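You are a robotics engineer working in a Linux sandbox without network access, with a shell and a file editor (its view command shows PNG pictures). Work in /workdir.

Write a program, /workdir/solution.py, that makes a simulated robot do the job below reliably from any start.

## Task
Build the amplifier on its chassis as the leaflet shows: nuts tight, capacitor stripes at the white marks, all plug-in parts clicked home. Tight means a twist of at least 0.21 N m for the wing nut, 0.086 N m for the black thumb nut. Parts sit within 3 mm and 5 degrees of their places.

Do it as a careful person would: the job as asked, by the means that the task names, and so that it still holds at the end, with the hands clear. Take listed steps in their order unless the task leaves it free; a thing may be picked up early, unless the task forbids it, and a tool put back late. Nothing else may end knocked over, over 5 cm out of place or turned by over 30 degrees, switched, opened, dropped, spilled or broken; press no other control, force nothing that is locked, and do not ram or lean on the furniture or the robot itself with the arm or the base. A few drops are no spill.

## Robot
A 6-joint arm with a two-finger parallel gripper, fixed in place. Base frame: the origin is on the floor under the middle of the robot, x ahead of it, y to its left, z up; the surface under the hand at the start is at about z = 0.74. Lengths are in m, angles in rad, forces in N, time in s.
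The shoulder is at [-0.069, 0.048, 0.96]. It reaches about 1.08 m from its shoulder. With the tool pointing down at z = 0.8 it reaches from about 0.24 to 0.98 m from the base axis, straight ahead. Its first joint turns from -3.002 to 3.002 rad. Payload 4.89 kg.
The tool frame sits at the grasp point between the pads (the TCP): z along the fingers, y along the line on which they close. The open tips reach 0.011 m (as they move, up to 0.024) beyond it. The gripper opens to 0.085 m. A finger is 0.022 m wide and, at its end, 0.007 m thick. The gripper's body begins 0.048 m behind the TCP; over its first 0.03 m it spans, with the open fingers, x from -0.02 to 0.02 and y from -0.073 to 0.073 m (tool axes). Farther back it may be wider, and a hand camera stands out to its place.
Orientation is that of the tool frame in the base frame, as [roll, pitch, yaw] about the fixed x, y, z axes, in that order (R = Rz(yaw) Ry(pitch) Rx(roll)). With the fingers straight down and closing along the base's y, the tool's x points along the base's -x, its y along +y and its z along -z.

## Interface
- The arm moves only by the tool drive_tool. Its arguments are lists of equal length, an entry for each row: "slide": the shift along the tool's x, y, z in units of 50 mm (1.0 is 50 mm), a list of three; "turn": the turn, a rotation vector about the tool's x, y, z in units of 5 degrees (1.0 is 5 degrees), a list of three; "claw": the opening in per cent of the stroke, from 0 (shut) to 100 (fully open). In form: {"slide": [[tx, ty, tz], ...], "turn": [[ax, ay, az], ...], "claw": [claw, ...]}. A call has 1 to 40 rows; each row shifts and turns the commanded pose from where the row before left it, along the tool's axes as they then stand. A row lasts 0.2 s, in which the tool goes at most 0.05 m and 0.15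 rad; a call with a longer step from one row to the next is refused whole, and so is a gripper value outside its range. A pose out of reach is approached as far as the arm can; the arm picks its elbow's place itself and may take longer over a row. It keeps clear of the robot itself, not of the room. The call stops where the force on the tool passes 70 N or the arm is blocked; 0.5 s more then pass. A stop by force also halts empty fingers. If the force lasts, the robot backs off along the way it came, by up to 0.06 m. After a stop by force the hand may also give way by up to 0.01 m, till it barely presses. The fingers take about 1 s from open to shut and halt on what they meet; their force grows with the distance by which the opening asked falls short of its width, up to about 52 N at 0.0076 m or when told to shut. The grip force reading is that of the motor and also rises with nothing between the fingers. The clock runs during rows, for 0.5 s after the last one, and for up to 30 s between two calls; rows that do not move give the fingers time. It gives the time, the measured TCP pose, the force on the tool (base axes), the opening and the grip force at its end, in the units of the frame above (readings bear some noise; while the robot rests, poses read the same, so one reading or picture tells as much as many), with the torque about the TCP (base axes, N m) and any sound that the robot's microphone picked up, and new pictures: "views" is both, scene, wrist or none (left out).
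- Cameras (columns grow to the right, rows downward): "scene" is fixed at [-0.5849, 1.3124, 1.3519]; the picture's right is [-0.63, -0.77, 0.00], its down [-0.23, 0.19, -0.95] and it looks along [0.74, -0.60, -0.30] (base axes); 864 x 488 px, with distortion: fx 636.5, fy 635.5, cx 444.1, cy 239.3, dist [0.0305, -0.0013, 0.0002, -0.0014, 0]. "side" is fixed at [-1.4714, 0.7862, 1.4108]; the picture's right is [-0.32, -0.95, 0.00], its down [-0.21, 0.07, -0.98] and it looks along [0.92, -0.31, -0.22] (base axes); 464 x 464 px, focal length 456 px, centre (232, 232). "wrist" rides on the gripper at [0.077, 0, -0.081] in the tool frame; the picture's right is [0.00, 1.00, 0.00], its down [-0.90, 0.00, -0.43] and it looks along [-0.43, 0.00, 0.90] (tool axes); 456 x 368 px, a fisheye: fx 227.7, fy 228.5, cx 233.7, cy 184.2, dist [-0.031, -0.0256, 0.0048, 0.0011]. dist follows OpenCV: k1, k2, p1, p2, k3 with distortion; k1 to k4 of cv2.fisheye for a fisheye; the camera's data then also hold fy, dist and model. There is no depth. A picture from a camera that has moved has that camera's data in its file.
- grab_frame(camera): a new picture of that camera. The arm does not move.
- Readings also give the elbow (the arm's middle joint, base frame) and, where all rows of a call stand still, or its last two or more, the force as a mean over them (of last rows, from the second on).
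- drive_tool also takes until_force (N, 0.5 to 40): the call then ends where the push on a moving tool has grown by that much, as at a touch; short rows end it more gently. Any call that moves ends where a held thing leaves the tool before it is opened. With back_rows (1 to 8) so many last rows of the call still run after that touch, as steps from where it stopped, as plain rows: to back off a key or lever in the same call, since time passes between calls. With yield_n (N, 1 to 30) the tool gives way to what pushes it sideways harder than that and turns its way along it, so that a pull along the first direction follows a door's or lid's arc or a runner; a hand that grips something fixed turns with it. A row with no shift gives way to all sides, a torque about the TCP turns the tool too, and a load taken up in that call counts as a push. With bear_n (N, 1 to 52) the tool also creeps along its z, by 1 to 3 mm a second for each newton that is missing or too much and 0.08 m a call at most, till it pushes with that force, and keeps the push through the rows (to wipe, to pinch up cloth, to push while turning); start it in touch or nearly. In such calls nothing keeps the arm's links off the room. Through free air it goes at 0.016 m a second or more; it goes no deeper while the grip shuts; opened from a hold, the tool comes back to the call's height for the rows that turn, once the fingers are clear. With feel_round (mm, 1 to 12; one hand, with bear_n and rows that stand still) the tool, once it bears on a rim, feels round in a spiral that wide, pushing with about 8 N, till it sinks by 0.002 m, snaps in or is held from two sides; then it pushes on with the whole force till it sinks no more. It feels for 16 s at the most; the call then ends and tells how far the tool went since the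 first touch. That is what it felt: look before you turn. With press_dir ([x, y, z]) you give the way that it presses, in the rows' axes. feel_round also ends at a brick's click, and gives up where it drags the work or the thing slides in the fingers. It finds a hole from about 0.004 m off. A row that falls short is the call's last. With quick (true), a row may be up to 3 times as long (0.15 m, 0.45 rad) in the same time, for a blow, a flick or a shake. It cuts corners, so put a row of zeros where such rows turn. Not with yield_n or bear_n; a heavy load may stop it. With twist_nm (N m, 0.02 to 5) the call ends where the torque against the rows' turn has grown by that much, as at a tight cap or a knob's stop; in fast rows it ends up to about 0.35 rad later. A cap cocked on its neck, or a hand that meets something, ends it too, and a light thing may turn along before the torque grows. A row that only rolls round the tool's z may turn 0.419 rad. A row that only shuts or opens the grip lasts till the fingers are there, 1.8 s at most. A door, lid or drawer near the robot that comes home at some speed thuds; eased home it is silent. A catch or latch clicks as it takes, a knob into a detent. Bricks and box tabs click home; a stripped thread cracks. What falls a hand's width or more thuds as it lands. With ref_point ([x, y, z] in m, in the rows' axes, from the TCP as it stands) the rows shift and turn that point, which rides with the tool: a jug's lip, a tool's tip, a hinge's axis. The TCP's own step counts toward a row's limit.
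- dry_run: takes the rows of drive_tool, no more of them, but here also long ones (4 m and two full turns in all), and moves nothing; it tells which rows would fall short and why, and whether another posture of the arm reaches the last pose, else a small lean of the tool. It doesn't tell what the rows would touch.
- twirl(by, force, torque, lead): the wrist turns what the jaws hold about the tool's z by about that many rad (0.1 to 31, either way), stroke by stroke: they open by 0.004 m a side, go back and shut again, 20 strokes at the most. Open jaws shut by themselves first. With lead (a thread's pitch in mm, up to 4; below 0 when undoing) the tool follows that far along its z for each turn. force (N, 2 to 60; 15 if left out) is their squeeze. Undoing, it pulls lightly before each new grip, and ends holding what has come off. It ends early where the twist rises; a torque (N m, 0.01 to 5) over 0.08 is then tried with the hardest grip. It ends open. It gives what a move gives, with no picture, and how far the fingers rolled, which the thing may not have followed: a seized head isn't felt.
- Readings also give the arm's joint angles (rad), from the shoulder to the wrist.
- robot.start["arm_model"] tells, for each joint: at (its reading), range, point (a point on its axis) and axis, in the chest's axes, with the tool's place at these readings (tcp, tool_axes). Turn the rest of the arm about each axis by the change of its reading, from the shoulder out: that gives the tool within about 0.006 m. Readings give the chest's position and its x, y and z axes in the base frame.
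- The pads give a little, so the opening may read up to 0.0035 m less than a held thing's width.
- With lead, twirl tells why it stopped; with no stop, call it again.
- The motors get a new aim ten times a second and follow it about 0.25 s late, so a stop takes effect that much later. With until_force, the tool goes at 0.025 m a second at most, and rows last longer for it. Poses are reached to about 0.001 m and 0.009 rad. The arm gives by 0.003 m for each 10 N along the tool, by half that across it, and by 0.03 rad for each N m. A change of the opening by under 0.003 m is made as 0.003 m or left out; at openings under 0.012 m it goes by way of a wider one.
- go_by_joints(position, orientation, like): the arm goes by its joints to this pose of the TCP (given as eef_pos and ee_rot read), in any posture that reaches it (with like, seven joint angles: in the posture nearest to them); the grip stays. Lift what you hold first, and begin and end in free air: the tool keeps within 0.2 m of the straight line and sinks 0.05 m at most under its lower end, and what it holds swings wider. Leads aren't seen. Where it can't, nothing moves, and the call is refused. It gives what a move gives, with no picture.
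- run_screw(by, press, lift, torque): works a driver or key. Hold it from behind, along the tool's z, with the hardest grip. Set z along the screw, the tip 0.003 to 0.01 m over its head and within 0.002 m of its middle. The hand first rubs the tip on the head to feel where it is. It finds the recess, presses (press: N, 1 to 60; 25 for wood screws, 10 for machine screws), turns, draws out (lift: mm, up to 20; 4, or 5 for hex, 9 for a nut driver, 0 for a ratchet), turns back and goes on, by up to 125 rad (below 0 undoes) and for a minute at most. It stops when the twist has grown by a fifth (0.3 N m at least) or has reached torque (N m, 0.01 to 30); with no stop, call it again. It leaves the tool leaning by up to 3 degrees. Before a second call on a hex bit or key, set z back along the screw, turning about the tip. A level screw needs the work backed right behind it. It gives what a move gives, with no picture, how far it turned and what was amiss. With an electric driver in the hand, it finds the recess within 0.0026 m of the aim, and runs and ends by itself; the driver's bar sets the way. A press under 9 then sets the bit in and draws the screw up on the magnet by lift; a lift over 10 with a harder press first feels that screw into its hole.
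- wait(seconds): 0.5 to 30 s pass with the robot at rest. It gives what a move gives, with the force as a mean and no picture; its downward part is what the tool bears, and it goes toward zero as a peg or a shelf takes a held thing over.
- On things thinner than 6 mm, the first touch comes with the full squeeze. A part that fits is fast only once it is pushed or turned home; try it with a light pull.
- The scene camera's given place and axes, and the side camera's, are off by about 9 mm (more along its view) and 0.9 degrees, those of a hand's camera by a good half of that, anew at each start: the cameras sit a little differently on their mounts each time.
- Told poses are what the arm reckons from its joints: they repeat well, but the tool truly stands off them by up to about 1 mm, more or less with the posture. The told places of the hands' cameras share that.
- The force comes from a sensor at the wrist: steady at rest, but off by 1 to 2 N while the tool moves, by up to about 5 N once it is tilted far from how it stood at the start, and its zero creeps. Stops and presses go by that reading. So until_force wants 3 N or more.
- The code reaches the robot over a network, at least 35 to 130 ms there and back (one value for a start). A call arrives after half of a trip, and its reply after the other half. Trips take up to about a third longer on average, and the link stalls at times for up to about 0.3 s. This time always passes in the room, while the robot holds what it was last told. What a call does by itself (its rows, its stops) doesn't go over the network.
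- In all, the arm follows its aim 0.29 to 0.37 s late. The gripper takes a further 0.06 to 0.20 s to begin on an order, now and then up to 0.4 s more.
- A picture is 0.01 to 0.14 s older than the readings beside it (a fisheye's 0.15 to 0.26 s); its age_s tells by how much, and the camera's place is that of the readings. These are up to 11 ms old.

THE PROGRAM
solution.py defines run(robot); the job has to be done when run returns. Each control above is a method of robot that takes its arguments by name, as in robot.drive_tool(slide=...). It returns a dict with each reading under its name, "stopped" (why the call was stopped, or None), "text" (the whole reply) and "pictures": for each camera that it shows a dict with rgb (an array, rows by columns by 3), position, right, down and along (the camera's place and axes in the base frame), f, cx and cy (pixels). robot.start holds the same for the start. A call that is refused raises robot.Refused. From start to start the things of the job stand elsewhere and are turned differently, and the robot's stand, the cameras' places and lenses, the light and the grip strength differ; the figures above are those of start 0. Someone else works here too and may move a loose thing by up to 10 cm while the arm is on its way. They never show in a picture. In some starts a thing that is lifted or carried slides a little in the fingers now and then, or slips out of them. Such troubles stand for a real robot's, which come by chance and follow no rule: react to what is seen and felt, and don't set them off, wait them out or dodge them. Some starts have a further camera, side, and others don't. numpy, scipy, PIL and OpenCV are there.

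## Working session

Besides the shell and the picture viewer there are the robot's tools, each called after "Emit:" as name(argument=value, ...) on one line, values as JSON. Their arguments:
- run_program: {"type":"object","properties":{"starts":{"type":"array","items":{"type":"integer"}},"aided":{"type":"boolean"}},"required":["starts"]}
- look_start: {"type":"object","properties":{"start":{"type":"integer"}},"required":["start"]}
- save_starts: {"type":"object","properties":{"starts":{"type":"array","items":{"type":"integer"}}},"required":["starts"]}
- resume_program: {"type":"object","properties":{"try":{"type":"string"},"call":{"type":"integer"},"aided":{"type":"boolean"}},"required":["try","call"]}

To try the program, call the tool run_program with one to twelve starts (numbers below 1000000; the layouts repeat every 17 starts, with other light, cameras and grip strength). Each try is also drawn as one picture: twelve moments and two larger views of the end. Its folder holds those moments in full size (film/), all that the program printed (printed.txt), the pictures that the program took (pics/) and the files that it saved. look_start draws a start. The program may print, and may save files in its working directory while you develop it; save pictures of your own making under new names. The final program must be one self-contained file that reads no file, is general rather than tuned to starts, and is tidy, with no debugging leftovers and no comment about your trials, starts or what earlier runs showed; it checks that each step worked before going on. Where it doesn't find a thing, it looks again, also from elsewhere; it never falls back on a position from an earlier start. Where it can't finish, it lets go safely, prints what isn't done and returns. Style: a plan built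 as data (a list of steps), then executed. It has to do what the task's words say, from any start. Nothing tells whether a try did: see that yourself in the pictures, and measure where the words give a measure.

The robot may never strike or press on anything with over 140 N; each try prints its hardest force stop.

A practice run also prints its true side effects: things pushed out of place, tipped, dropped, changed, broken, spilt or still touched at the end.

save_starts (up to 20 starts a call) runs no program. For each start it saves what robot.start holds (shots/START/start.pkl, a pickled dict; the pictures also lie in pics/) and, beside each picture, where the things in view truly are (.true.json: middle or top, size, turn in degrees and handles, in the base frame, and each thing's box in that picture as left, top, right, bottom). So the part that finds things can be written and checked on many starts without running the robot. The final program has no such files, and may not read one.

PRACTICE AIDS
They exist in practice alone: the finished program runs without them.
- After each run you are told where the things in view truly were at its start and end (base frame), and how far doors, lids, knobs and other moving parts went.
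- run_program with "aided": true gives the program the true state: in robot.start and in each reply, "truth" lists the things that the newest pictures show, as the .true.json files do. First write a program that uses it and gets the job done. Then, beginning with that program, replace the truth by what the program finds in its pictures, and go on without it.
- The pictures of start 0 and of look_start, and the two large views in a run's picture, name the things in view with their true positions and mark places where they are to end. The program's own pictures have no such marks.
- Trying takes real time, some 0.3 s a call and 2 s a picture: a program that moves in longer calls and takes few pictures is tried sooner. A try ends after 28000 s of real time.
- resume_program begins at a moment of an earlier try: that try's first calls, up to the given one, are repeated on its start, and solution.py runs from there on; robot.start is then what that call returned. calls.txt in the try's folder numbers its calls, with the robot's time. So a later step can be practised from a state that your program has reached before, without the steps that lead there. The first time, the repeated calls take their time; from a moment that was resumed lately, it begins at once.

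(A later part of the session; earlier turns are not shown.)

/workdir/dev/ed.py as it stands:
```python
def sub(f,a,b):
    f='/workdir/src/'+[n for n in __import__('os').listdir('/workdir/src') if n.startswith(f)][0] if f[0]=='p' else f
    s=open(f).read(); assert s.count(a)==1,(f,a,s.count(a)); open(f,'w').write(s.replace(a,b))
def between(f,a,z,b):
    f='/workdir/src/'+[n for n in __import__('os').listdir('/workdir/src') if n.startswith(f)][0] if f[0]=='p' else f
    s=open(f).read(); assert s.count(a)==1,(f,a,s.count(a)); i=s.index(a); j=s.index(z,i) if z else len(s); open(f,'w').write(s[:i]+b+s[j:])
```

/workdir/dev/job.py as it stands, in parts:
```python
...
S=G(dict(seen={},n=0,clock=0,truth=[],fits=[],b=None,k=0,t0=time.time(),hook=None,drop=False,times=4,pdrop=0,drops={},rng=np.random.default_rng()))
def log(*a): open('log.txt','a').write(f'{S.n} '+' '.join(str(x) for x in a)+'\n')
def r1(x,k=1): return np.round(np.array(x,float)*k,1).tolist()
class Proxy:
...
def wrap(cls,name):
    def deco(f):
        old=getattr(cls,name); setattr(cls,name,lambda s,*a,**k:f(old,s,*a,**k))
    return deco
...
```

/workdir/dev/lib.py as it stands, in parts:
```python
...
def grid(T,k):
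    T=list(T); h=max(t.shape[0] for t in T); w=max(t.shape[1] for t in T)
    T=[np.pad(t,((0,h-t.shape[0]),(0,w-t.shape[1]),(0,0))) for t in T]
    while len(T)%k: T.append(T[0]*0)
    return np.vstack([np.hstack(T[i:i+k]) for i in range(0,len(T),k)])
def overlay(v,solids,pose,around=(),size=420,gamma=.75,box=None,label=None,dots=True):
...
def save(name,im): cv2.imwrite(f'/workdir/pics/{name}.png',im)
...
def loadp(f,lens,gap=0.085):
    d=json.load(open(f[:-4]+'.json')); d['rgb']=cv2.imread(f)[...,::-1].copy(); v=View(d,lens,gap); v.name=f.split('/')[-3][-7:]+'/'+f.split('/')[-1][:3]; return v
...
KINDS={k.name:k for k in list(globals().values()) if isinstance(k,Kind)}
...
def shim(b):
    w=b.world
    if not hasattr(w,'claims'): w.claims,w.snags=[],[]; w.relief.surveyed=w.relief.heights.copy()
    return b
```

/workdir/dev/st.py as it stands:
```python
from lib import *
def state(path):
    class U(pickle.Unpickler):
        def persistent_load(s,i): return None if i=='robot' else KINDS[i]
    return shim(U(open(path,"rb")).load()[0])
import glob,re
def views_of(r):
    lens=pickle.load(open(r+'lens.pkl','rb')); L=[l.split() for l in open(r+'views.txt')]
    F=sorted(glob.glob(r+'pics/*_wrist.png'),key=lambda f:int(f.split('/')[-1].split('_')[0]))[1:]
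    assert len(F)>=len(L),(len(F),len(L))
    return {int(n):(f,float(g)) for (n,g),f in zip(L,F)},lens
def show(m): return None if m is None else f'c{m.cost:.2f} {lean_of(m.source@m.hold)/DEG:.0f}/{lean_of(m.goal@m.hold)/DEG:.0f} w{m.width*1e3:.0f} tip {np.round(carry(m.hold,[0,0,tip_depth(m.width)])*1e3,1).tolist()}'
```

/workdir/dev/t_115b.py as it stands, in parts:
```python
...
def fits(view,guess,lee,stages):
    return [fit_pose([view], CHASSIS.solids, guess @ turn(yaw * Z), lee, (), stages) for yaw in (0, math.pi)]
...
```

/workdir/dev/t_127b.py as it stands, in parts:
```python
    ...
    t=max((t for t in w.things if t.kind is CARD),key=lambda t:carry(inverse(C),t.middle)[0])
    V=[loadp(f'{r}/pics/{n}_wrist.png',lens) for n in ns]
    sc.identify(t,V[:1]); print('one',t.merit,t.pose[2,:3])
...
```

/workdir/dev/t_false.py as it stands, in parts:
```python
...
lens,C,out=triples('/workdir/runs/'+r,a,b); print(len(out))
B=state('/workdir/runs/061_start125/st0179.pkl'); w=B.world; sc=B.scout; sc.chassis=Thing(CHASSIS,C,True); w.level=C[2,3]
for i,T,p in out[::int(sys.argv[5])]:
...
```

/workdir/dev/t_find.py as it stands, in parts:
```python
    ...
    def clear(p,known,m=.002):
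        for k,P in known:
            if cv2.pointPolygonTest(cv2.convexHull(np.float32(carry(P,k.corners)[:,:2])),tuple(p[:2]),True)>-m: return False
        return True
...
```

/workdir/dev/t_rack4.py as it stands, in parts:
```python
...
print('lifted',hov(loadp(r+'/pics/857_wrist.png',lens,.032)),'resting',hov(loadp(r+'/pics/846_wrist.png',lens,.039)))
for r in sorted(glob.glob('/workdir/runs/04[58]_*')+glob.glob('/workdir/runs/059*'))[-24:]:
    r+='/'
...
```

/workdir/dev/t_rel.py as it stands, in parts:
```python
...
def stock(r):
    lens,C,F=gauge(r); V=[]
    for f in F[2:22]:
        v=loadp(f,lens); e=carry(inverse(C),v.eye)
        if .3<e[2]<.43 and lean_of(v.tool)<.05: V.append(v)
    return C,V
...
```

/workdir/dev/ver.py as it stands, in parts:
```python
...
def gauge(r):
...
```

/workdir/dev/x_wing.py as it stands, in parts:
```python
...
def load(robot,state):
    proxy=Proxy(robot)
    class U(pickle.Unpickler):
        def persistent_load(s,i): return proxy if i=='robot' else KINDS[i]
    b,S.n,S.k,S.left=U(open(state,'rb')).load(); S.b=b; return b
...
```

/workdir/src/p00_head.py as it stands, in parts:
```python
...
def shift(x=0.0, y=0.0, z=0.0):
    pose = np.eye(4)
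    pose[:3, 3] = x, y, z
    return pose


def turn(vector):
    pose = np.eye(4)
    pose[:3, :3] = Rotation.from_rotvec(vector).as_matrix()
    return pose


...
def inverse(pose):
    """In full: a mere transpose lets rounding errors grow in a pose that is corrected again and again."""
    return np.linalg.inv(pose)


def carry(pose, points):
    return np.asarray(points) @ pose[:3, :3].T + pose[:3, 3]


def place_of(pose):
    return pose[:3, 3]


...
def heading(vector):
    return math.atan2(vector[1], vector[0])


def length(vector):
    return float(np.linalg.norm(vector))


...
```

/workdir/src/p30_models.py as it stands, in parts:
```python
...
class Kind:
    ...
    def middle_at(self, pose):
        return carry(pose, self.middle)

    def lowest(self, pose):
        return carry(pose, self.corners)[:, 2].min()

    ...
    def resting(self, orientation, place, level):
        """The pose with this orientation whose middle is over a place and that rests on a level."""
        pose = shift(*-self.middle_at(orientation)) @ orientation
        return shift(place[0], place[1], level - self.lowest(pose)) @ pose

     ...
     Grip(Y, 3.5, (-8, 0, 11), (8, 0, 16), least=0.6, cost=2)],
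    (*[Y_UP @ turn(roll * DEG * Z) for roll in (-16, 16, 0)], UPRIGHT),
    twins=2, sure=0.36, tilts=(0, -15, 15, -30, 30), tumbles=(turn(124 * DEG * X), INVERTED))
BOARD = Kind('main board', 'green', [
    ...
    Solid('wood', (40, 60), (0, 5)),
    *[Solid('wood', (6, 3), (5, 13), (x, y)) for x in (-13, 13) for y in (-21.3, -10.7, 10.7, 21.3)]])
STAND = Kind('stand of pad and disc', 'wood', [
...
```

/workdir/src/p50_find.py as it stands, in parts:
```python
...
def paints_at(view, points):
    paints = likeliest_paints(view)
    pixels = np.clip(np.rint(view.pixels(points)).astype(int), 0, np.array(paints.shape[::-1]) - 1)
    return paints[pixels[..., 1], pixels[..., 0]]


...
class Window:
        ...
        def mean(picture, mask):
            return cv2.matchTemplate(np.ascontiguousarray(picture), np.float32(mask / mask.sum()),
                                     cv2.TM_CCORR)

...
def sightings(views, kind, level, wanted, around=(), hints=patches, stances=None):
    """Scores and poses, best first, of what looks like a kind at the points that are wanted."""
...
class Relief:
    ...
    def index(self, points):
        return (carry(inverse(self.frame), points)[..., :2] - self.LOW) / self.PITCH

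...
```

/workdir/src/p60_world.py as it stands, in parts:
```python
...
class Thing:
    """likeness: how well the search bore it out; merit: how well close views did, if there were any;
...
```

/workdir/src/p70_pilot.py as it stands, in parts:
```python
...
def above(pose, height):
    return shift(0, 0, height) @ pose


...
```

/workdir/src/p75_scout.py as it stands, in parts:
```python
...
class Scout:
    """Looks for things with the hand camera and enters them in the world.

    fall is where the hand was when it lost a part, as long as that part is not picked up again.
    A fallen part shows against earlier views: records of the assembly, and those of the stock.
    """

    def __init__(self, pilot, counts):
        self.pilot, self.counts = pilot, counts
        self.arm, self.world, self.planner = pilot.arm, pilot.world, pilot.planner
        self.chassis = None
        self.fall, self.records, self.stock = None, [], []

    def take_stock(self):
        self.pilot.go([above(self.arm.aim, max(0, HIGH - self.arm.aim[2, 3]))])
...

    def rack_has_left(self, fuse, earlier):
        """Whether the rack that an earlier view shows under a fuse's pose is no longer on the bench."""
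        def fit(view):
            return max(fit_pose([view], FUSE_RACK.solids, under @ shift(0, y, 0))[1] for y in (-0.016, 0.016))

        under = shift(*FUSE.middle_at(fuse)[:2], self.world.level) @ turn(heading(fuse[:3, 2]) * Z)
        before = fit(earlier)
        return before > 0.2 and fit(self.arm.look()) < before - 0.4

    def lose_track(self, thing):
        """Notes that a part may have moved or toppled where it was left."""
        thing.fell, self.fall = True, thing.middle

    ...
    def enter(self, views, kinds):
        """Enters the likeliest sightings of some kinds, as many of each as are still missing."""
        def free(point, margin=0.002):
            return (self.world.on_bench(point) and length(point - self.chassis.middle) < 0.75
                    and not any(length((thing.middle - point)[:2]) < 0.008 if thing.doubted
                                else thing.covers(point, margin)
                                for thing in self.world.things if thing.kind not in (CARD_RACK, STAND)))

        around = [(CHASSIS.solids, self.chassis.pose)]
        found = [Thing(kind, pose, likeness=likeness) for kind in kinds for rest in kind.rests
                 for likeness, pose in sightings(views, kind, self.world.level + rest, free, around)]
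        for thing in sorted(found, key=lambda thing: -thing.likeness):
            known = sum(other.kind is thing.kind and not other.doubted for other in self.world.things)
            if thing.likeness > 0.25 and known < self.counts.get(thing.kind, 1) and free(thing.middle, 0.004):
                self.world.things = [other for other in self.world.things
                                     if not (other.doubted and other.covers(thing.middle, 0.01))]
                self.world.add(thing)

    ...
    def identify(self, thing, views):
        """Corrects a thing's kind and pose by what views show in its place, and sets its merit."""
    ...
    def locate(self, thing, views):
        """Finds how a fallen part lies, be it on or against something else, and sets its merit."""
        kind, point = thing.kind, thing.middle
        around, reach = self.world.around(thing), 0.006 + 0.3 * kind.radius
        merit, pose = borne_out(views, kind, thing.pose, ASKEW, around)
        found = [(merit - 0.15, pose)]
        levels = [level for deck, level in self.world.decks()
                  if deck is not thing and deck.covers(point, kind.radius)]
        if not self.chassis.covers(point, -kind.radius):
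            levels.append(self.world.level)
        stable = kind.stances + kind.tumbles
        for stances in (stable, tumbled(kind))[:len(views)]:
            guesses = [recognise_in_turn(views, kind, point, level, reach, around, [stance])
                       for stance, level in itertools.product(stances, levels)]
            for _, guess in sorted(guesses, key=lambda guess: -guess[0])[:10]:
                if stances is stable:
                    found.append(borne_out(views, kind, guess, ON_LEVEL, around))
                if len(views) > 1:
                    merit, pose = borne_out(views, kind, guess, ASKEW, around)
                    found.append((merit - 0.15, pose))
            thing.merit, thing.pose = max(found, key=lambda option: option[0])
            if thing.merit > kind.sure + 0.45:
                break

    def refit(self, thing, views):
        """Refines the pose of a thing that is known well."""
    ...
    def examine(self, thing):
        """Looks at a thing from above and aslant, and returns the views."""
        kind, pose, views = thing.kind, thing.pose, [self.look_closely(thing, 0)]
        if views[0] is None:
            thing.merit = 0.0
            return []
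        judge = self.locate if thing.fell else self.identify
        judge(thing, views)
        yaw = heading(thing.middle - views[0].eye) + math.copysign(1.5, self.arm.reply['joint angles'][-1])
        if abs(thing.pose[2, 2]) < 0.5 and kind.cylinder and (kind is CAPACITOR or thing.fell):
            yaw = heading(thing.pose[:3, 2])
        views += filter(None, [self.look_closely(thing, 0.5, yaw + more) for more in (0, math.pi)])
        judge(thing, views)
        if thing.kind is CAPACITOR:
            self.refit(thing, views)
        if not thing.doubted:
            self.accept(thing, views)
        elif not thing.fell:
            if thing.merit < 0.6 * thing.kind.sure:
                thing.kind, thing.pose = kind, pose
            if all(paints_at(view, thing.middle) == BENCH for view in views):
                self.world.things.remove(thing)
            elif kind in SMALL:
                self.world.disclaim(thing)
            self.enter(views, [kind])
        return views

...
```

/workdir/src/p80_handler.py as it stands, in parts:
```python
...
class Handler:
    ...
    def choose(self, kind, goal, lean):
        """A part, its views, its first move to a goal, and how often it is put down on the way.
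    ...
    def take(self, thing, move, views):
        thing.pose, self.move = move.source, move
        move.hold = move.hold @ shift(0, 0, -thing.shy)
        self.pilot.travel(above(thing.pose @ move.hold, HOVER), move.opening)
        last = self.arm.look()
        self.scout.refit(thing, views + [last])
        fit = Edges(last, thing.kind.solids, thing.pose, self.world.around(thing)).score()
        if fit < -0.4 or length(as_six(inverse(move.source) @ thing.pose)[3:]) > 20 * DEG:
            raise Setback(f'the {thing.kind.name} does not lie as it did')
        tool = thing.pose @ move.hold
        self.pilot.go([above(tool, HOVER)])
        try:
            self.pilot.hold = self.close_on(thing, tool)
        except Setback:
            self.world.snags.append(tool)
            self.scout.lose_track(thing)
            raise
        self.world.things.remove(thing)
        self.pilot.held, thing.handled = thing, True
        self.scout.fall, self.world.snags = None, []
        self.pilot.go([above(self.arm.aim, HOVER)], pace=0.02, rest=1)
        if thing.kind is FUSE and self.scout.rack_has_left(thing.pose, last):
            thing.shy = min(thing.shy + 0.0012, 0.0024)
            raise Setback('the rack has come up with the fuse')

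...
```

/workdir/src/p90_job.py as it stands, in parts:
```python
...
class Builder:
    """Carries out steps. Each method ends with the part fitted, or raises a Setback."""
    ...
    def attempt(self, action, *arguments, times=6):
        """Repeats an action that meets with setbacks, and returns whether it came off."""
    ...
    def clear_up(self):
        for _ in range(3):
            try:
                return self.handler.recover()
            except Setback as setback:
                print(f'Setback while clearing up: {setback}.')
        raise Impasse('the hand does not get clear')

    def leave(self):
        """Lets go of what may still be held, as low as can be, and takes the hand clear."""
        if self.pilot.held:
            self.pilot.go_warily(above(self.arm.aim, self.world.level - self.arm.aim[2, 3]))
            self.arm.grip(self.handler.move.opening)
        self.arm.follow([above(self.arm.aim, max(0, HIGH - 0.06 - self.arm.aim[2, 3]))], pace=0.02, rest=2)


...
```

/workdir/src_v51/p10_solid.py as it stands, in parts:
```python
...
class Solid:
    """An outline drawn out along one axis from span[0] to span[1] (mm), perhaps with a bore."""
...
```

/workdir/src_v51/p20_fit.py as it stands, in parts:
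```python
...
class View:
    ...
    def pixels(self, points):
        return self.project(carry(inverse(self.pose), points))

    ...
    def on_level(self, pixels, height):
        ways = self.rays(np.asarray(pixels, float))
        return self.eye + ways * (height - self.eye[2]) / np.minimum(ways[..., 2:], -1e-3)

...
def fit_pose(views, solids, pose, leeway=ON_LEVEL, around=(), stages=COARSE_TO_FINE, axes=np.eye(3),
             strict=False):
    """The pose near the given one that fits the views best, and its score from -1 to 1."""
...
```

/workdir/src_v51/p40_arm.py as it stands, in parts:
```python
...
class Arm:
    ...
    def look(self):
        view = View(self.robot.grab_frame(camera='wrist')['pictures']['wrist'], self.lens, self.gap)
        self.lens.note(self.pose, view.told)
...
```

```bash
cd /workdir/dev; python - <<'E'
from ver import *
r='/workdir/runs/060_start127'
lens,C,F=gauge(r); N=[int(f.split('/')[-1].split('_')[0]) for f in F]
for f,n in zip(F,N):
    if 1346<=n<=1530:
        v=loadp(f,lens); 
        p=v.on_level(v.pixels(carry(v.tool,place_of(CAMERA_IN_TOOL)+SIGHT*.1)),.748)
        if v.eye[2]-.74<.225: print(n,np.round(carry(inverse(C),p)[:2]*1e3).astype(int).tolist(),round(v.eye[2]-.74,2),end=' | ')
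E
sleep 100; cat /tmp/f1.txt
```

```text
1346 [-94, 12] 0.2 | 1348 [67, 13] 0.2 | 1350 [300, -46] 0.16 | 1352 [304, -32] 0.12 | 1354 [319, -40] 0.12 | 1374 [307, -41] 0.17 | 1376 [305, -33] 0.12 | 1378 [319, -43] 0.12 | 1381 [-604, -183] 0.22 | 1383 [-432, -182] 0.22 | 1385 [-261, -183] 0.22 | 1387 [-89, -182] 0.22 | 1389 [82, -182] 0.22 | 1391 [254, -181] 0.22 | 1393 [425, -181] 0.22 | 1395 [506, -258] 0.22 | 1398 [498, -124] 0.22 | 1400 [425, -11] 0.22 | 1402 [253, -11] 0.22 | 1404 [82, -12] 0.22 | 1406 [-90, -12] 0.22 | 1408 [-261, -13] 0.22 | 1410 [-433, -13] 0.22 | 1412 [-594, -24] 0.22 | 1414 [-512, 49] 0.22 | 1416 [-404, 116] 0.22 | 1418 [-262, 168] 0.22 | 1420 [-91, 168] 0.22 | 1422 [81, 169] 0.22 | 1424 [253, 169] 0.22 | 1426 [418, 156] 0.22 | 1428 [537, 83] 0.22 | 1430 [309, -42] 0.17 | 1432 [303, -32] 0.12 | 1434 [320, -35] 0.12 | 1437 [-94, 13] 0.2 | 1439 [67, 13] 0.2 | 1459 [307, -40] 0.17 | 1461 [303, -32] 0.12 | 1463 [317, -41] 0.12 | 1467 [-603, -184] 0.22 | 1469 [-432, -183] 0.22 | 1471 [-261, -182] 0.22 | 1473 [-89, -182] 0.22 | 1475 [82, -181] 0.22 | 1477 [254, -180] 0.22 | 1479 [425, -179] 0.22 | 1481 [505, -256] 0.22 | 1483 [498, -122] 0.22 | 1485 [424, -10] 0.22 | 1487 [253, -10] 0.22 | 1489 [81, -11] 0.22 | 1491 [-90, -12] 0.22 | 1493 [-261, -12] 0.22 | 1495 [-433, -14] 0.22 | 1497 [-593, -24] 0.22 | 1499 [-512, 48] 0.22 | 1501 [-404, 116] 0.22 | 1503 [-263, 167] 0.22 | 1505 [-90, 168] 0.22 | 1507 [81, 169] 0.22 | 1509 [252, 169] 0.22 | 1511 [417, 157] 0.22 | 1513 [537, 84] 0.22 | 1515 [309, -41] 0.17 | 1517 [302, -32] 0.12 | 1519 [320, -35] 0.12 | 1522 [-93, 13] 0.2 | 1524 [67, 14] 0.2 | 61
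tart132/669 [-555.  100.] thumb nut identify 0.45 locate 0.11 sure 0.77 3s
tart132/688 [-544.  108.] thumb nut identify 0.61 locate 0.38 sure 0.77 3s
tart132/725 [-539.  108.] thumb nut identify 0.57 locate 0.22 sure 0.77 3s
tart132/743 [-636.  -21.] thumb nut identify 0.05 locate -0.04 sure 0.77 3s
tart132/762 [255. 103.] grey knob identify 1.21 locate 1.21 sure 0.5 1s
tart132/787 [-563.  100.] thumb nut identify 0.50 locate 0.27 sure 0.77 3s
tart132/812 [-544.  108.] thumb nut identify 0.59 locate 0.36 sure 0.77 3s
tart132/831 [-553.  100.] thumb nut identify 0.48 locate 0.24 sure 0.77 3s
tart132/898 [-559.   87.] thumb nut identify 0.41 locate 0.24 sure 0.77 3s
tart132/917 [-560.   89.] thumb nut identify 0.45 locate 0.17 sure 0.77 4s
tart132/940 [-558.  101.] thumb nut identify 0.48 locate 0.24 sure 0.77 3s
tart132/959 [-544.  108.] thumb nut identify 0.63 locate 0.40 sure 0.77 3s
tart132/995 [-536.  109.] thumb nut identify 0.58 locate 0.25 sure 0.77 3s
tart132/101 [-551.   85.] thumb nut identify 0.50 locate 0.23 sure 0.77 3s
tart132/108 [-564.   99.] thumb nut identify 0.49 locate 0.28 sure 0.77 3s
tart132/110 [-550.   99.] thumb nut identify 0.60 locate 0.29 sure 0.77 3s
tart132/112 [-537.  108.] thumb nut identify 0.54 locate 0.26 sure 0.77 3s
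tart132/114 [-560.   89.] thumb nut identify 0.45 locate 0.15 sure 0.77 3s
tart132/116 [-540.  109.] thumb nut identify 0.56 locate 0.29 sure 0.77 3s
tart132/118 [-539.  107.] thumb nut identify 0.64 locate 0.37 sure 0.77 3s
tart132/122 [-524.  109.] thumb nut identify 0.36 locate 0.12 sure 0.77 3s
```

```bash
cd /workdir/dev; python - <<'E'
from ed import *
sub('p30',"""    (*[Y_UP @ turn(roll * DEG * Z) for roll in (-16, 16, 0)], UPRIGHT),
    twins=2, sure=0.36, tilts=(0, -15, 15, -30, 30), tumbles=(turn(124 * DEG * X), INVERTED))""",
"""    (*[Y_UP @ turn(roll * DEG * Z) for roll in (-16, 16, 0)], turn(124 * DEG * X), UPRIGHT),
    twins=2, sure=0.36, tilts=(0, -15, 15, -30, 30), tumbles=(INVERTED,))""")
sub('p75',"""        judge(thing, views)
        if thing.kind is CAPACITOR:
            self.refit(thing, views)
""","""        judge(thing, views)
        if thing.doubted and not thing.fell:
            self.locate(thing, views)
        thing.pose = above(thing.pose, max(0, self.world.level - thing.kind.lowest(thing.pose)))
        if thing.kind is CAPACITOR:
            self.refit(thing, views)
""")
sub('p75',"""        elif not thing.fell:
            if thing.merit""","""        elif not thing.fell:
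            self.misses.append((kind, kind.middle_at(pose)))
            if thing.merit""")
sub('p75','''"""Finds how a fallen part lies, be it on or against something else, and sets its merit."""''','''"""Finds how a part lies that may be on or against something else, and sets its merit."""''')
sub('p75',"""        self.fall, self.records, self.stock = None, [], []
""","""        self.fall, self.records, self.stock, self.misses = None, [], [], []
""")
sub('p75',"""    A fallen part shows against earlier views: records of the assembly, and those of the stock.
""","""    A fallen part shows against earlier views: records of the assembly, and those of the stock.
    misses are the kinds and places of sightings that close views did not bear out.
""")
sub('p75',"""        around = [(CHASSIS.solids, self.chassis.pose)]
        found = [Thing(kind, pose, likeness=likeness) for kind in kinds for rest in kind.rests
                 for likeness, pose in sightings(views, kind, self.world.level + rest, free, around)]
""","""        def missed(kind, pose):
            return sum(other is kind and length(place - kind.middle_at(pose)) < 0.02 + kind.radius
                       for other, place in self.misses)

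        around = [(CHASSIS.solids, self.chassis.pose)]
        found = [Thing(kind, pose, likeness=likeness - 0.08 * missed(kind, pose))
                 for kind in kinds for rest in kind.rests
                 for likeness, pose in sightings(views, kind, self.world.level + rest, free, around)]
""")
sub('/workdir/dev/lib.py',"    return b","    if not hasattr(b.scout,'misses'): b.scout.misses=[]\n    return b")
E
cat > t_127c.py <<'E'
from ver import *
import job
class U(pickle.Unpickler):
    def persistent_load(s,i): return None if i=='robot' else KINDS[i]
r='/workdir/runs/060_start127'
for ns in ((1279,1281,1284),(1350,1352,1354),(1374,1376,1378),(1430,1432,1434),(1459,1461,1463),(1515,1517,1519)):
    b,lens,C=U(open('w127.pkl','rb')).load(); w=b.world; sc=b.scout
    w.things=[t for t in w.things if t.kind in (CHASSIS,LEAFLET,CARD_RACK,CARD,CONTROL,GREY_KNOB,ORANGE_KNOB)]
    t=max((t for t in w.things if t.kind is CARD),key=lambda t:carry(inverse(C),t.middle)[0])
    V=[loadp(f'{r}/pics/{n}_wrist.png',lens) for n in ns]
    sc.identify(t,V[:1]); sc.identify(t,V); m=t.merit; t0=time.time(); sc.locate(t,V)
    print(ns,round(m,2),round(t.merit,2),t.pose[2,:3],carry(inverse(C),t.middle),round(time.time()-t0),flush=True)
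E
cat > t_125.py <<'E'
from ver import *
import job
B=state('/workdir/runs/061_start125/st0179.pkl'); w=B.world; sc=B.scout
r='/workdir/runs/060_start125'; lens,C,F=gauge(r)
def go(T,label):
    v=T[0]; p=v.on_level(v.pixels(carry(v.tool,place_of(CAMERA_IN_TOOL)+SIGHT*.1)),.746)
    p=np.mean([v.on_level(v.pixels(carry(v.tool,place_of(CAMERA_IN_TOOL)+SIGHT*.1)),.746) for v in T[1:]],0)
    t=Thing(WING_NUT,WING_NUT.resting(WING_NUT.stances[0],p,w.level)); w.things=[t]
    sc.identify(t,T[:1]); sc.identify(t,T); print(label,t.kind.name,round(t.merit,2),'tilt',round(math.acos(t.pose[2,2])/DEG),'roll',round(math.asin(t.pose[2,0])/DEG),flush=True)
w.level=C[2,3]
for ns in ((215,217,220),(236,239,241),(264,266,268),(293,295,297),(321,323,325),(367,369,371)):
    go([loadp(f'{r}/pics/{n}_wrist.png',lens) for n in ns],ns)
for r in sorted(glob.glob('/workdir/runs/04[58]_*')):
    r+='/'
    try: W,lens=views_of(r)
    except Exception: continue
    ns=sorted(W); w.level=.74
    for l in open(r+'log.txt'):
        if 'examine wing nut->wing nut' in l and 'true wing' in l and 'DOUBT' not in l:
            i=ns.index(int(l.split()[0])); go([loadp(W[n][0],lens) for n in ns[i-2:i+1]],r[-8:]+' was '+l.split('merit')[1][:5]+' true '+l.split()[-1]); break
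E
(python t_127c.py > /tmp/f1.txt 2>&1 &); python t_125.py; cat /tmp/f1.txt
```

```text
(215, 217, 220) wing nut 0.79 tilt 90 roll 0
(236, 239, 241) wing nut 0.67 tilt 124 roll 0
(264, 266, 268) wing nut 0.83 tilt 124 roll 0
(293, 295, 297) wing nut 0.82 tilt 124 roll 0
(321, 323, 325) wing nut 0.76 tilt 90 roll 16
(367, 369, 371) wing nut 0.76 tilt 90 roll 16
start62/ was  0.59 true 0 wing nut 0.57 tilt 0 roll 0
start63/ was  0.82 true 90 wing nut 0.75 tilt 90 roll 0
start64/ was  0.94 true 90 wing nut 0.71 tilt 90 roll -16
start65/ was  0.73 true 90 wing nut 0.63 tilt 90 roll 0
start66/ was  0.90 true 90 wing nut 0.83 tilt 90 roll 0
start67/ was  0.90 true 90 wing nut 0.71 tilt 90 roll 0
start68/ was  1.00 true 90 wing nut 0.93 tilt 90 roll 0
start69/ was  0.92 true 90 wing nut 0.86 tilt 90 roll 0
start70/ was  0.95 true 90 wing nut 0.8 tilt 90 roll 0
start71/ was  0.93 true 90 wing nut 0.62 tilt 91 roll 6
start72/ was  0.71 true 90 wing nut -0.44 tilt 90 roll 16
start73/ was  0.96 true 90 wing nut 0.92 tilt 90 roll 0
start78/ was  0.80 true 90 wing nut 0.87 tilt 90 roll 0
start79/ was  0.66 true 0 wing nut 0.56 tilt 0 roll 0
start82/ was  0.96 true 90 wing nut 0.94 tilt 90 roll 0
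start83/ was  0.87 true 90 wing nut 0.85 tilt 90 roll 0
start84/ was  0.92 true 90 wing nut 0.94 tilt 90 roll 0
start85/ was  0.73 true 90 wing nut 0.73 tilt 90 roll 0
start86/ was  0.87 true 90 wing nut 0.95 tilt 90 roll 0
start87/ was  0.68 true 90 wing nut 0.71 tilt 90 roll 0
start89/ was  0.94 true 90 wing nut 0.94 tilt 90 roll 0
start93/ was  0.96 true 90 wing nut 0.91 tilt 90 roll 0
(1279, 1281, 1284) 0.08 0.41 [ 0.9487 -0.1352  0.2857] [ 0.3112 -0.0375  0.0128] 69
```

```bash
cd /workdir/dev; cat /tmp/f1.txt; python - <<'E'
from ed import *
sub('p75',"""        if thing.doubted and not thing.fell:
            self.locate(thing, views)
""","""        gone = all(paints_at(view, thing.middle) == BENCH for view in views)
        if thing.doubted and not (thing.fell or gone):
            self.locate(thing, views)
""")
between('p75',"    def rack_has_left","    def lose_track",'''    def rack_came_up(self, source, lifted):
        """Whether the rack shows under a fuse's lifted pose rather than under the one that it had."""
        def fit(rise):
            under = shift(*FUSE.middle_at(source)[:2], self.world.level + rise) @ along
            return max(fit_pose([view], FUSE_RACK.solids, under @ shift(0, y, 0), around=fuses)[1]
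                       for y in (-0.016, 0.016))

        view, along, fuses = self.arm.look(), turn(heading(source[:3, 2]) * Z), [(FUSE.solids, lifted)]
        return fit(lifted[2, 3] - source[2, 3]) > max(0, fit(0) + 0.1)

''')
sub('p80',"self.scout.rack_has_left(thing.pose, last)","self.scout.rack_came_up(thing.pose, self.held_pose)")
sub('p30',"""    *[Solid('wood', (6, 3), (5, 13), (x, y)) for x in (-13, 13) for y in (-21.3, -10.7, 10.7, 21.3)]])""",
"""    *[Solid('wood', size, (5, top), (x, y + aside)) for x in (-13, 13) for y in (-16, 16)
      for size, top, aside in (((6, 3), 13, -5.3), ((6, 3), 13, 5.3), ((6, 7.5), 9, 0))]])""")
E
cat > /workdir/solution.py <<'E'
import sys; sys.path.insert(0,'/workdir/dev')
import job
from job import *
@wrap(Scout,'rack_came_up')
def _(old,s,a,b):
    S.fits.clear(); r=old(s,a,b); F=S.fits[-4:]
    log('  RACK',r,'lifted',[round(f[4],2) for f in F[:2]],'resting',[round(f[4],2) for f in F[2:]],'truth',[(u['name'][-9:],r1(u['centre'][2],1e3)) for u in S.truth if 'fuse' in u['name']])
    cv2.imwrite(f'rack{S.n:04d}.jpg',np.hstack([overlay(f[0][0],f[1],f[3],f[5],size=230) for f in (max(F[:2],key=lambda f:f[4]),max(F[2:],key=lambda f:f[4]))])); return r
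def run(robot):
    S.b=b=Builder(Proxy(robot),PLAN); b.attempt(b.scout.take_stock,times=2); S.left=7
    goal=above(b.scout.chassis.pose@PLAN[4].seat@PLAN[7].seat,.0026); h=b.handler
    for shy in (0,-.003,None,0):
        try:
            t,V,m,st=h.choose(FUSE,goal,.02)
            if shy is not None: t.shy=shy
            log('shy',t.shy,'stops',st); h.take(t,m,V)
        except Setback as e: log('!!',e)
        b.clear_up()
    b.leave()
E
grep -n "gone" /workdir/src/p75*
```

```text
(1279, 1281, 1284) 0.08 0.41 [ 0.9487 -0.1352  0.2857] [ 0.3112 -0.0375  0.0128] 69
(1350, 1352, 1354) 0.23 0.56 [ 0.9485 -0.1279  0.2899] [ 0.3112 -0.0374  0.0128] 57
299:        gone = all(paints_at(view, thing.middle) == BENCH for view in views)
300:        if thing.doubted and not (thing.fell or gone):
```

Emit:
run_program(starts=[124,118,120,126], aided=true)

```text
start 124: the program ran to its end; ended at 313 s after 151 calls; force stops 0; side effects: none; picture: runs/063_start124/film.png
truly, at the start (base frame, m): rubber pad middle [0.268, 0.56, 0.762], turned -41.0 degrees; ring transformer middle [0.177, 0.472, 0.755], turned -150.0 degrees; clamp disc middle [0.325, 0.625, 0.762], turned -41.0 degrees; green main board middle [0.901, 0.312, 0.753], turned 123.0 degrees; wing nut middle [0.545, 0.545, 0.746], turned 64.0 degrees; black thumb nut middle [0.09, 0.598, 0.748], turned -25.0 degrees; black thumb nut middle [0.211, 0.421, 0.748], turned -135.0 degrees; yellow fuse cover middle [0.721, -0.078, 0.749], turned 110.0 degrees; blue relay middle [0.42, 0.632, 0.746], turned 101.0 degrees; striped capacitor middle [0.709, 0.118, 0.752], turned 43.0 degrees; striped capacitor middle [0.838, 0.134, 0.752], turned -49.0 degrees; red amplifier card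 middle [0.84, -0.038, 0.747], turned -73.0 degrees; red amplifier card middle [0.728, 0.034, 0.747], turned 87.0 degrees; blue control board middle [0.445, 0.186, 0.755], turned -40.0 degrees; grey ribbed knob middle [0.561, 0.115, 0.748], turned 44.0 degrees; grey ribbed knob middle [0.468, 0.096, 0.748], turned -168.0 degrees
truly, at the end (base frame, m): rubber pad middle [0.268, 0.56, 0.762], turned -41.0 degrees; ring transformer middle [0.177, 0.472, 0.755], turned -150.0 degrees; clamp disc middle [0.325, 0.625, 0.762], turned -41.0 degrees; green main board middle [0.901, 0.312, 0.753], turned 123.0 degrees; wing nut middle [0.545, 0.545, 0.746], turned 64.0 degrees; black thumb nut middle [0.09, 0.598, 0.748], turned -25.0 degrees; black thumb nut middle [0.211, 0.421, 0.748], turned -135.0 degrees; white ceramic fuse middle [0.881, 0.05, 0.753], turned -20.0 degrees; white ceramic fuse middle [0.895, 0.079, 0.753], turned -20.0 degrees; yellow fuse cover middle [0.721, -0.078, 0.749], turned 110.0 degrees; blue relay middle [0.42, 0.632, 0.746], turned 101.0 degrees; striped capacitor middle [0.709, 0.118, 0.752], turned 43.0 degrees; striped capacitor middle [0.838, 0.134, 0.752], turned -49.0 degrees; red amplifier card middle [0.84, -0.038, 0.747], turned -73.0 degrees; red amplifier card middle [0.728, 0.034, 0.747], turned 87.0 degrees; blue control board middle [0.445, 0.186, 0.755], turned -40.0 degrees

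start 118: the program ran to its end; ended at 333 s after 152 calls; force stops 0; side effects: none; picture: runs/063_start118/film.png
truly, at the start (base frame, m): rubber pad middle [0.464, 0.327, 0.762], turned -92.0 degrees; ring transformer middle [0.383, -0.145, 0.755], turned -94.0 degrees; clamp disc middle [0.55, 0.324, 0.762], turned -92.0 degrees; green main board middle [0.812, -0.285, 0.753], turned 175.0 degrees; wing nut middle [0.674, 0.129, 0.746], turned 108.0 degrees; black thumb nut middle [0.296, 0.348, 0.748], turned 165.0 degrees; black thumb nut middle [0.624, 0.277, 0.75], turned -118.0 degrees; white ceramic fuse middle [0.477, -0.469, 0.753], turned -83.0 degrees; white ceramic fuse middle [0.509, -0.465, 0.753], turned -83.0 degrees; yellow fuse cover middle [0.718, -0.477, 0.749], turned -133.0 degrees; blue relay middle [0.682, 0.204, 0.746], turned 138.0 degrees; striped capacitor middle [0.397, -0.306, 0.752], turned -23.0 degrees; striped capacitor middle [0.611, -0.282, 0.752], turned 16.0 degrees; red amplifier card middle [0.408, 0.017, 0.747], turned -111.0 degrees; red amplifier card middle [0.675, -0.158, 0.747], turned -6.0 degrees; blue control board middle [0.509, -0.377, 0.755], turned -26.0 degrees
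truly, at the end (base frame, m): rubber pad middle [0.464, 0.327, 0.762], turned -92.0 degrees; ring transformer middle [0.383, -0.145, 0.755], turned -94.0 degrees; clamp disc middle [0.55, 0.324, 0.762], turned -92.0 degrees; green main board middle [0.812, -0.285, 0.753], turned 175.0 degrees; wing nut middle [0.674, 0.129, 0.746], turned 108.0 degrees; black thumb nut middle [0.296, 0.348, 0.748], turned 165.0 degrees; black thumb nut middle [0.624, 0.277, 0.75], turned -118.0 degrees; white ceramic fuse middle [0.477, -0.469, 0.753], turned -84.0 degrees; white ceramic fuse middle [0.509, -0.466, 0.753], turned -84.0 degrees; yellow fuse cover middle [0.718, -0.477, 0.749], turned -133.0 degrees; blue relay middle [0.682, 0.204, 0.746], turned 138.0 degrees; striped capacitor middle [0.397, -0.306, 0.752], turned -23.0 degrees; striped capacitor middle [0.611, -0.282, 0.752], turned 16.0 degrees; red amplifier card middle [0.408, 0.017, 0.747], turned -111.0 degrees; red amplifier card middle [0.675, -0.158, 0.747], turned -6.0 degrees; blue control board middle [0.509, -0.377, 0.755], turned -26.0 degrees

start 120: the program ran to its end; ended at 317 s after 151 calls; force stops 0; side effects: none; picture: runs/063_start120/film.png
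truly, at the start (base frame, m): rubber pad middle [0.301, 0.594, 0.762], turned -54.0 degrees; ring transformer middle [0.352, 0.395, 0.755], turned -1.0 degrees; clamp disc middle [0.371, 0.645, 0.762], turned -54.0 degrees; green main board middle [0.985, 0.293, 0.753], turned 98.0 degrees; wing nut middle [0.439, 0.622, 0.746], turned 25.0 degrees; black thumb nut middle [0.286, 0.523, 0.748], turned -171.0 degrees; black thumb nut middle [0.188, 0.499, 0.748], turned -159.0 degrees; white ceramic fuse middle [0.726, 0.066, 0.753], turned -48.0 degrees; white ceramic fuse middle [0.75, 0.087, 0.753], turned -48.0 degrees; yellow fuse cover middle [0.556, 0.229, 0.749], turned 11.0 degrees; blue relay middle [0.371, 0.539, 0.746], turned 98.0 degrees; striped capacitor middle [0.768, 0.152, 0.752], turned 40.0 degrees; striped capacitor middle [0.784, 0.216, 0.752], turned -96.0 degrees; red amplifier card middle [0.727, 0.266, 0.747], turned 141.0 degrees; red amplifier card middle [0.477, 0.274, 0.747], turned 97.0 degrees; blue control board middle [0.612, -0.007, 0.755], turned -30.0 degrees
truly, at the end (base frame, m): rubber pad middle [0.301, 0.594, 0.762], turned -54.0 degrees; ring transformer middle [0.352, 0.395, 0.755], turned -1.0 degrees; clamp disc middle [0.371, 0.645, 0.762], turned -54.0 degrees; green main board middle [0.985, 0.293, 0.753], turned 98.0 degrees; wing nut middle [0.439, 0.622, 0.746], turned 25.0 degrees; black thumb nut middle [0.286, 0.523, 0.748], turned -171.0 degrees; black thumb nut middle [0.188, 0.499, 0.748], turned -159.0 degrees; white ceramic fuse middle [0.727, 0.064, 0.753], turned -48.0 degrees; white ceramic fuse middle [0.751, 0.086, 0.753], turned -48.0 degrees; yellow fuse cover middle [0.556, 0.229, 0.749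], turned 11.0 degrees; blue relay middle [0.371, 0.539, 0.746], turned 98.0 degrees; striped capacitor middle [0.768, 0.152, 0.752], turned 40.0 degrees; striped capacitor middle [0.784, 0.216, 0.752], turned -96.0 degrees; red amplifier card middle [0.727, 0.266, 0.747], turned 141.0 degrees; red amplifier card middle [0.477, 0.274, 0.747], turned 97.0 degrees; blue control board middle [0.612, -0.007, 0.755], turned -30.0 degrees

start 126: the program ran to its end; ended at 313 s after 152 calls; force stops 0; side effects: none; picture: runs/063_start126/film.png
truly, at the start (base frame, m): rubber pad middle [0.198, 0.728, 0.762], turned -49.0 degrees; ring transformer middle [0.23, 0.638, 0.755], turned 131.0 degrees; clamp disc middle [0.263, 0.784, 0.762], turned -49.0 degrees; green main board middle [0.832, 0.457, 0.753], turned -106.0 degrees; wing nut middle [0.372, 0.769, 0.746], turned -34.0 degrees; black thumb nut middle [0.126, 0.504, 0.748], turned -163.0 degrees; black thumb nut middle [0.101, 0.739, 0.748], turned 63.0 degrees; yellow fuse cover middle [0.894, 0.154, 0.749], turned 165.0 degrees; blue relay middle [0.319, 0.728, 0.746], turned -157.0 degrees; striped capacitor middle [0.746, 0.212, 0.752], turned 111.0 degrees; striped capacitor middle [0.69, 0.296, 0.752], turned 28.0 degrees; red amplifier card middle [0.444, 0.344, 0.747], turned -153.0 degrees; red amplifier card middle [0.378, 0.393, 0.747], turned -62.0 degrees; blue control board middle [0.497, 0.167, 0.755], turned -170.0 degrees; grey ribbed knob middle [0.399, 0.252, 0.748], turned 157.0 degrees; grey ribbed knob middle [0.64, 0.415, 0.748], turned -166.0 degrees
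truly, at the end (base frame, m): rubber pad middle [0.198, 0.728, 0.762], turned -49.0 degrees; ring transformer middle [0.23, 0.638, 0.755], turned 131.0 degrees; clamp disc middle [0.263, 0.784, 0.762], turned -49.0 degrees; green main board middle [0.832, 0.457, 0.753], turned -106.0 degrees; wing nut middle [0.372, 0.769, 0.746], turned -34.0 degrees; black thumb nut middle [0.126, 0.504, 0.748], turned -163.0 degrees; black thumb nut middle [0.101, 0.739, 0.748], turned 63.0 degrees; white ceramic fuse middle [0.68, 0.063, 0.753], turned -35.0 degrees; white ceramic fuse middle [0.699, 0.089, 0.753], turned -35.0 degrees; yellow fuse cover middle [0.894, 0.154, 0.749], turned 165.0 degrees; blue relay middle [0.319, 0.728, 0.746], turned -157.0 degrees; striped capacitor middle [0.746, 0.212, 0.752], turned 111.0 degrees; striped capacitor middle [0.69, 0.296, 0.752], turned 28.0 degrees; red amplifier card middle [0.444, 0.344, 0.747], turned -153.0 degrees; red amplifier card middle [0.378, 0.393, 0.747], turned -62.0 degrees; blue control board middle [0.497, 0.167, 0.755], turned -170.0 degrees
```

```bash
cd /workdir; for s in 124 118 120 126; do echo $s; grep -E "RACK|shy|!!|take cost|stop" runs/063_start$s/log.txt | cut -c1-170; done; cat /tmp/f1.txt; cd dev; python - <<'E'
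from lib import *
import glob
save('rack',grid([cv2.imread(f) for s in (124,118,120,126) for f in sorted(glob.glob(f'/workdir/runs/063_start{s}/rack*.jpg'))[:3]],3))
E
```

```text
124
41 shy 0 stops 0
41  take cost -0.48 lean 0/0 w32 tip [-1.0, 0.0, 16.0]
51   RACK False lifted [-0.39, -0.28] resting [0.45, -0.1] truth [('amic fuse', 803.0), ('amic fuse', 753.0), ('use cover', 749.0)]
69 shy -0.003 stops 0
69  take cost -0.48 lean 0/0 w32 tip [-1.0, -0.0, 16.0]
79   RACK True lifted [0.05, -0.42] resting [-0.14, -0.39] truth [('amic fuse', 803.0), ('amic fuse', 803.0), ('use cover', 749.0)]
79 !! the rack has come up with the fuse
99 shy -0.0018000000000000002 stops 0
99  take cost -0.48 lean 0/0 w32 tip [-1.0, 0.0, 16.0]
109   RACK True lifted [0.09, -0.42] resting [-0.15, -0.48] truth [('amic fuse', 804.0), ('amic fuse', 804.0), ('use cover', 749.0)]
109 !! the rack has come up with the fuse
127 shy 0 stops 0
127  take cost -0.48 lean 0/0 w32 tip [-1.0, 0.0, 16.0]
137   RACK True lifted [0.14, -0.41] resting [-0.16, -0.48] truth [('amic fuse', 803.0), ('amic fuse', 803.0), ('use cover', 749.0)]
137 !! the rack has come up with the fuse
118
41 shy 0 stops 0
41  take cost -0.49 lean 0/0 w32 tip [-1.0, 0.0, 16.0]
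51   RACK False lifted [-0.48, -0.22] resting [0.11, 0.38] truth [('amic fuse', 753.0), ('amic fuse', 804.0), ('use cover', 749.0)]
70 shy -0.003 stops 0
70  take cost -0.49 lean 0/0 w32 tip [-1.0, -0.0, 16.0]
80   RACK False lifted [-0.35, 0.19] resting [-0.15, 0.09] truth [('amic fuse', 803.0), ('amic fuse', 803.0), ('use cover', 749.0)]
99 shy -0.003 stops 0
99  take cost -0.49 lean 0/0 w32 tip [-1.0, 0.0, 16.0]
109   RACK True lifted [-0.36, 0.15] resting [-0.18, 0.01] truth [('amic fuse', 803.0), ('amic fuse', 803.0), ('use cover', 749.0)]
109 !! the rack has come up with the fuse
128 shy 0 stops 0
128  take cost -0.49 lean 0/0 w32 tip [-1.0, 0.0, 16.0]
138   RACK False lifted [-0.52, -0.31] resting [0.12, 0.4] truth [('amic fuse', 753.0), ('amic fuse', 802.0), ('use cover', 749.0)]
120
41 shy 0 stops 0
41  take cost -0.49 lean 0/0 w32 tip [-1.0, -0.0, 16.0]
51   RACK False lifted [-0.11, -0.19] resting [0.5, -0.14] truth [('amic fuse', 803.0), ('amic fuse', 753.0), ('use cover', 749.0)]
69 shy -0.003 stops 0
69  take cost -0.49 lean 0/0 w32 tip [-1.0, 0.0, 16.0]
79   RACK False lifted [-0.1, -0.29] resting [-0.01, -0.35] truth [('amic fuse', 803.0), ('amic fuse', 803.0), ('use cover', 749.0)]
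98 shy -0.003 stops 0
98  take cost -0.49 lean 0/0 w32 tip [-1.0, 0.0, 16.0]
108   RACK False lifted [0.0, -0.33] resting [-0.05, -0.4] truth [('amic fuse', 803.0), ('amic fuse', 803.0), ('use cover', 749.0)]
127 shy 0 stops 0
127  take cost -0.49 lean 0/0 w32 tip [-1.0, 0.0, 16.0]
137   RACK False lifted [-0.22, -0.18] resting [0.52, -0.15] truth [('amic fuse', 803.0), ('amic fuse', 753.0), ('use cover', 749.0)]
126
41 shy 0 stops 0
41  take cost -0.49 lean 0/0 w32 tip [-1.0, -0.0, 16.0]
51   RACK False lifted [-0.42, -0.41] resting [0.48, -0.16] truth [('amic fuse', 803.0), ('amic fuse', 753.0), ('use cover', 749.0)]
69 shy -0.003 stops 0
69  take cost -0.49 lean 0/0 w32 tip [-1.0, 0.0, 16.0]
79   RACK False lifted [-0.01, -0.48] resting [-0.25, -0.51] truth [('amic fuse', 803.0), ('amic fuse', 803.0), ('use cover', 749.0)]
98 shy -0.003 stops 0
98  take cost -0.49 lean 0/0 w32 tip [-1.0, 0.0, 16.0]
108   RACK True lifted [0.02, -0.46] resting [-0.25, -0.52] truth [('amic fuse', 803.0), ('amic fuse', 803.0), ('use cover', 749.0)]
108 !! the rack has come up with the fuse
127 shy 0 stops 0
127  take cost -0.49 lean 0/0 w32 tip [-1.0, 0.0, 16.0]
137   RACK False lifted [-0.38, -0.36] resting [0.49, -0.15] truth [('amic fuse', 803.0), ('amic fuse', 753.0), ('use cover', 749.0)]
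(1279, 1281, 1284) 0.08 0.41 [ 0.9487 -0.1352  0.2857] [ 0.3112 -0.0375  0.0128] 69
(1350, 1352, 1354) 0.23 0.56 [ 0.9485 -0.1279  0.2899] [ 0.3112 -0.0374  0.0128] 57
(1374, 1376, 1378) 0.11 0.4 [ 0.9493 -0.1344  0.2844] [ 0.3113 -0.0376  0.0127] 58
(1430, 1432, 1434) 0.26 0.56 [ 0.9539 -0.1226  0.2741] [ 0.3112 -0.0375  0.0132] 85
(1459, 1461, 1463) 0.11 0.43 [ 0.9483 -0.1334  0.288 ] [ 0.3112 -0.0375  0.0126] 61
(1515, 1517, 1519) 0.26 0.58 [ 0.9509 -0.1253  0.283 ] [ 0.3112 -0.0374  0.0131] 60
```

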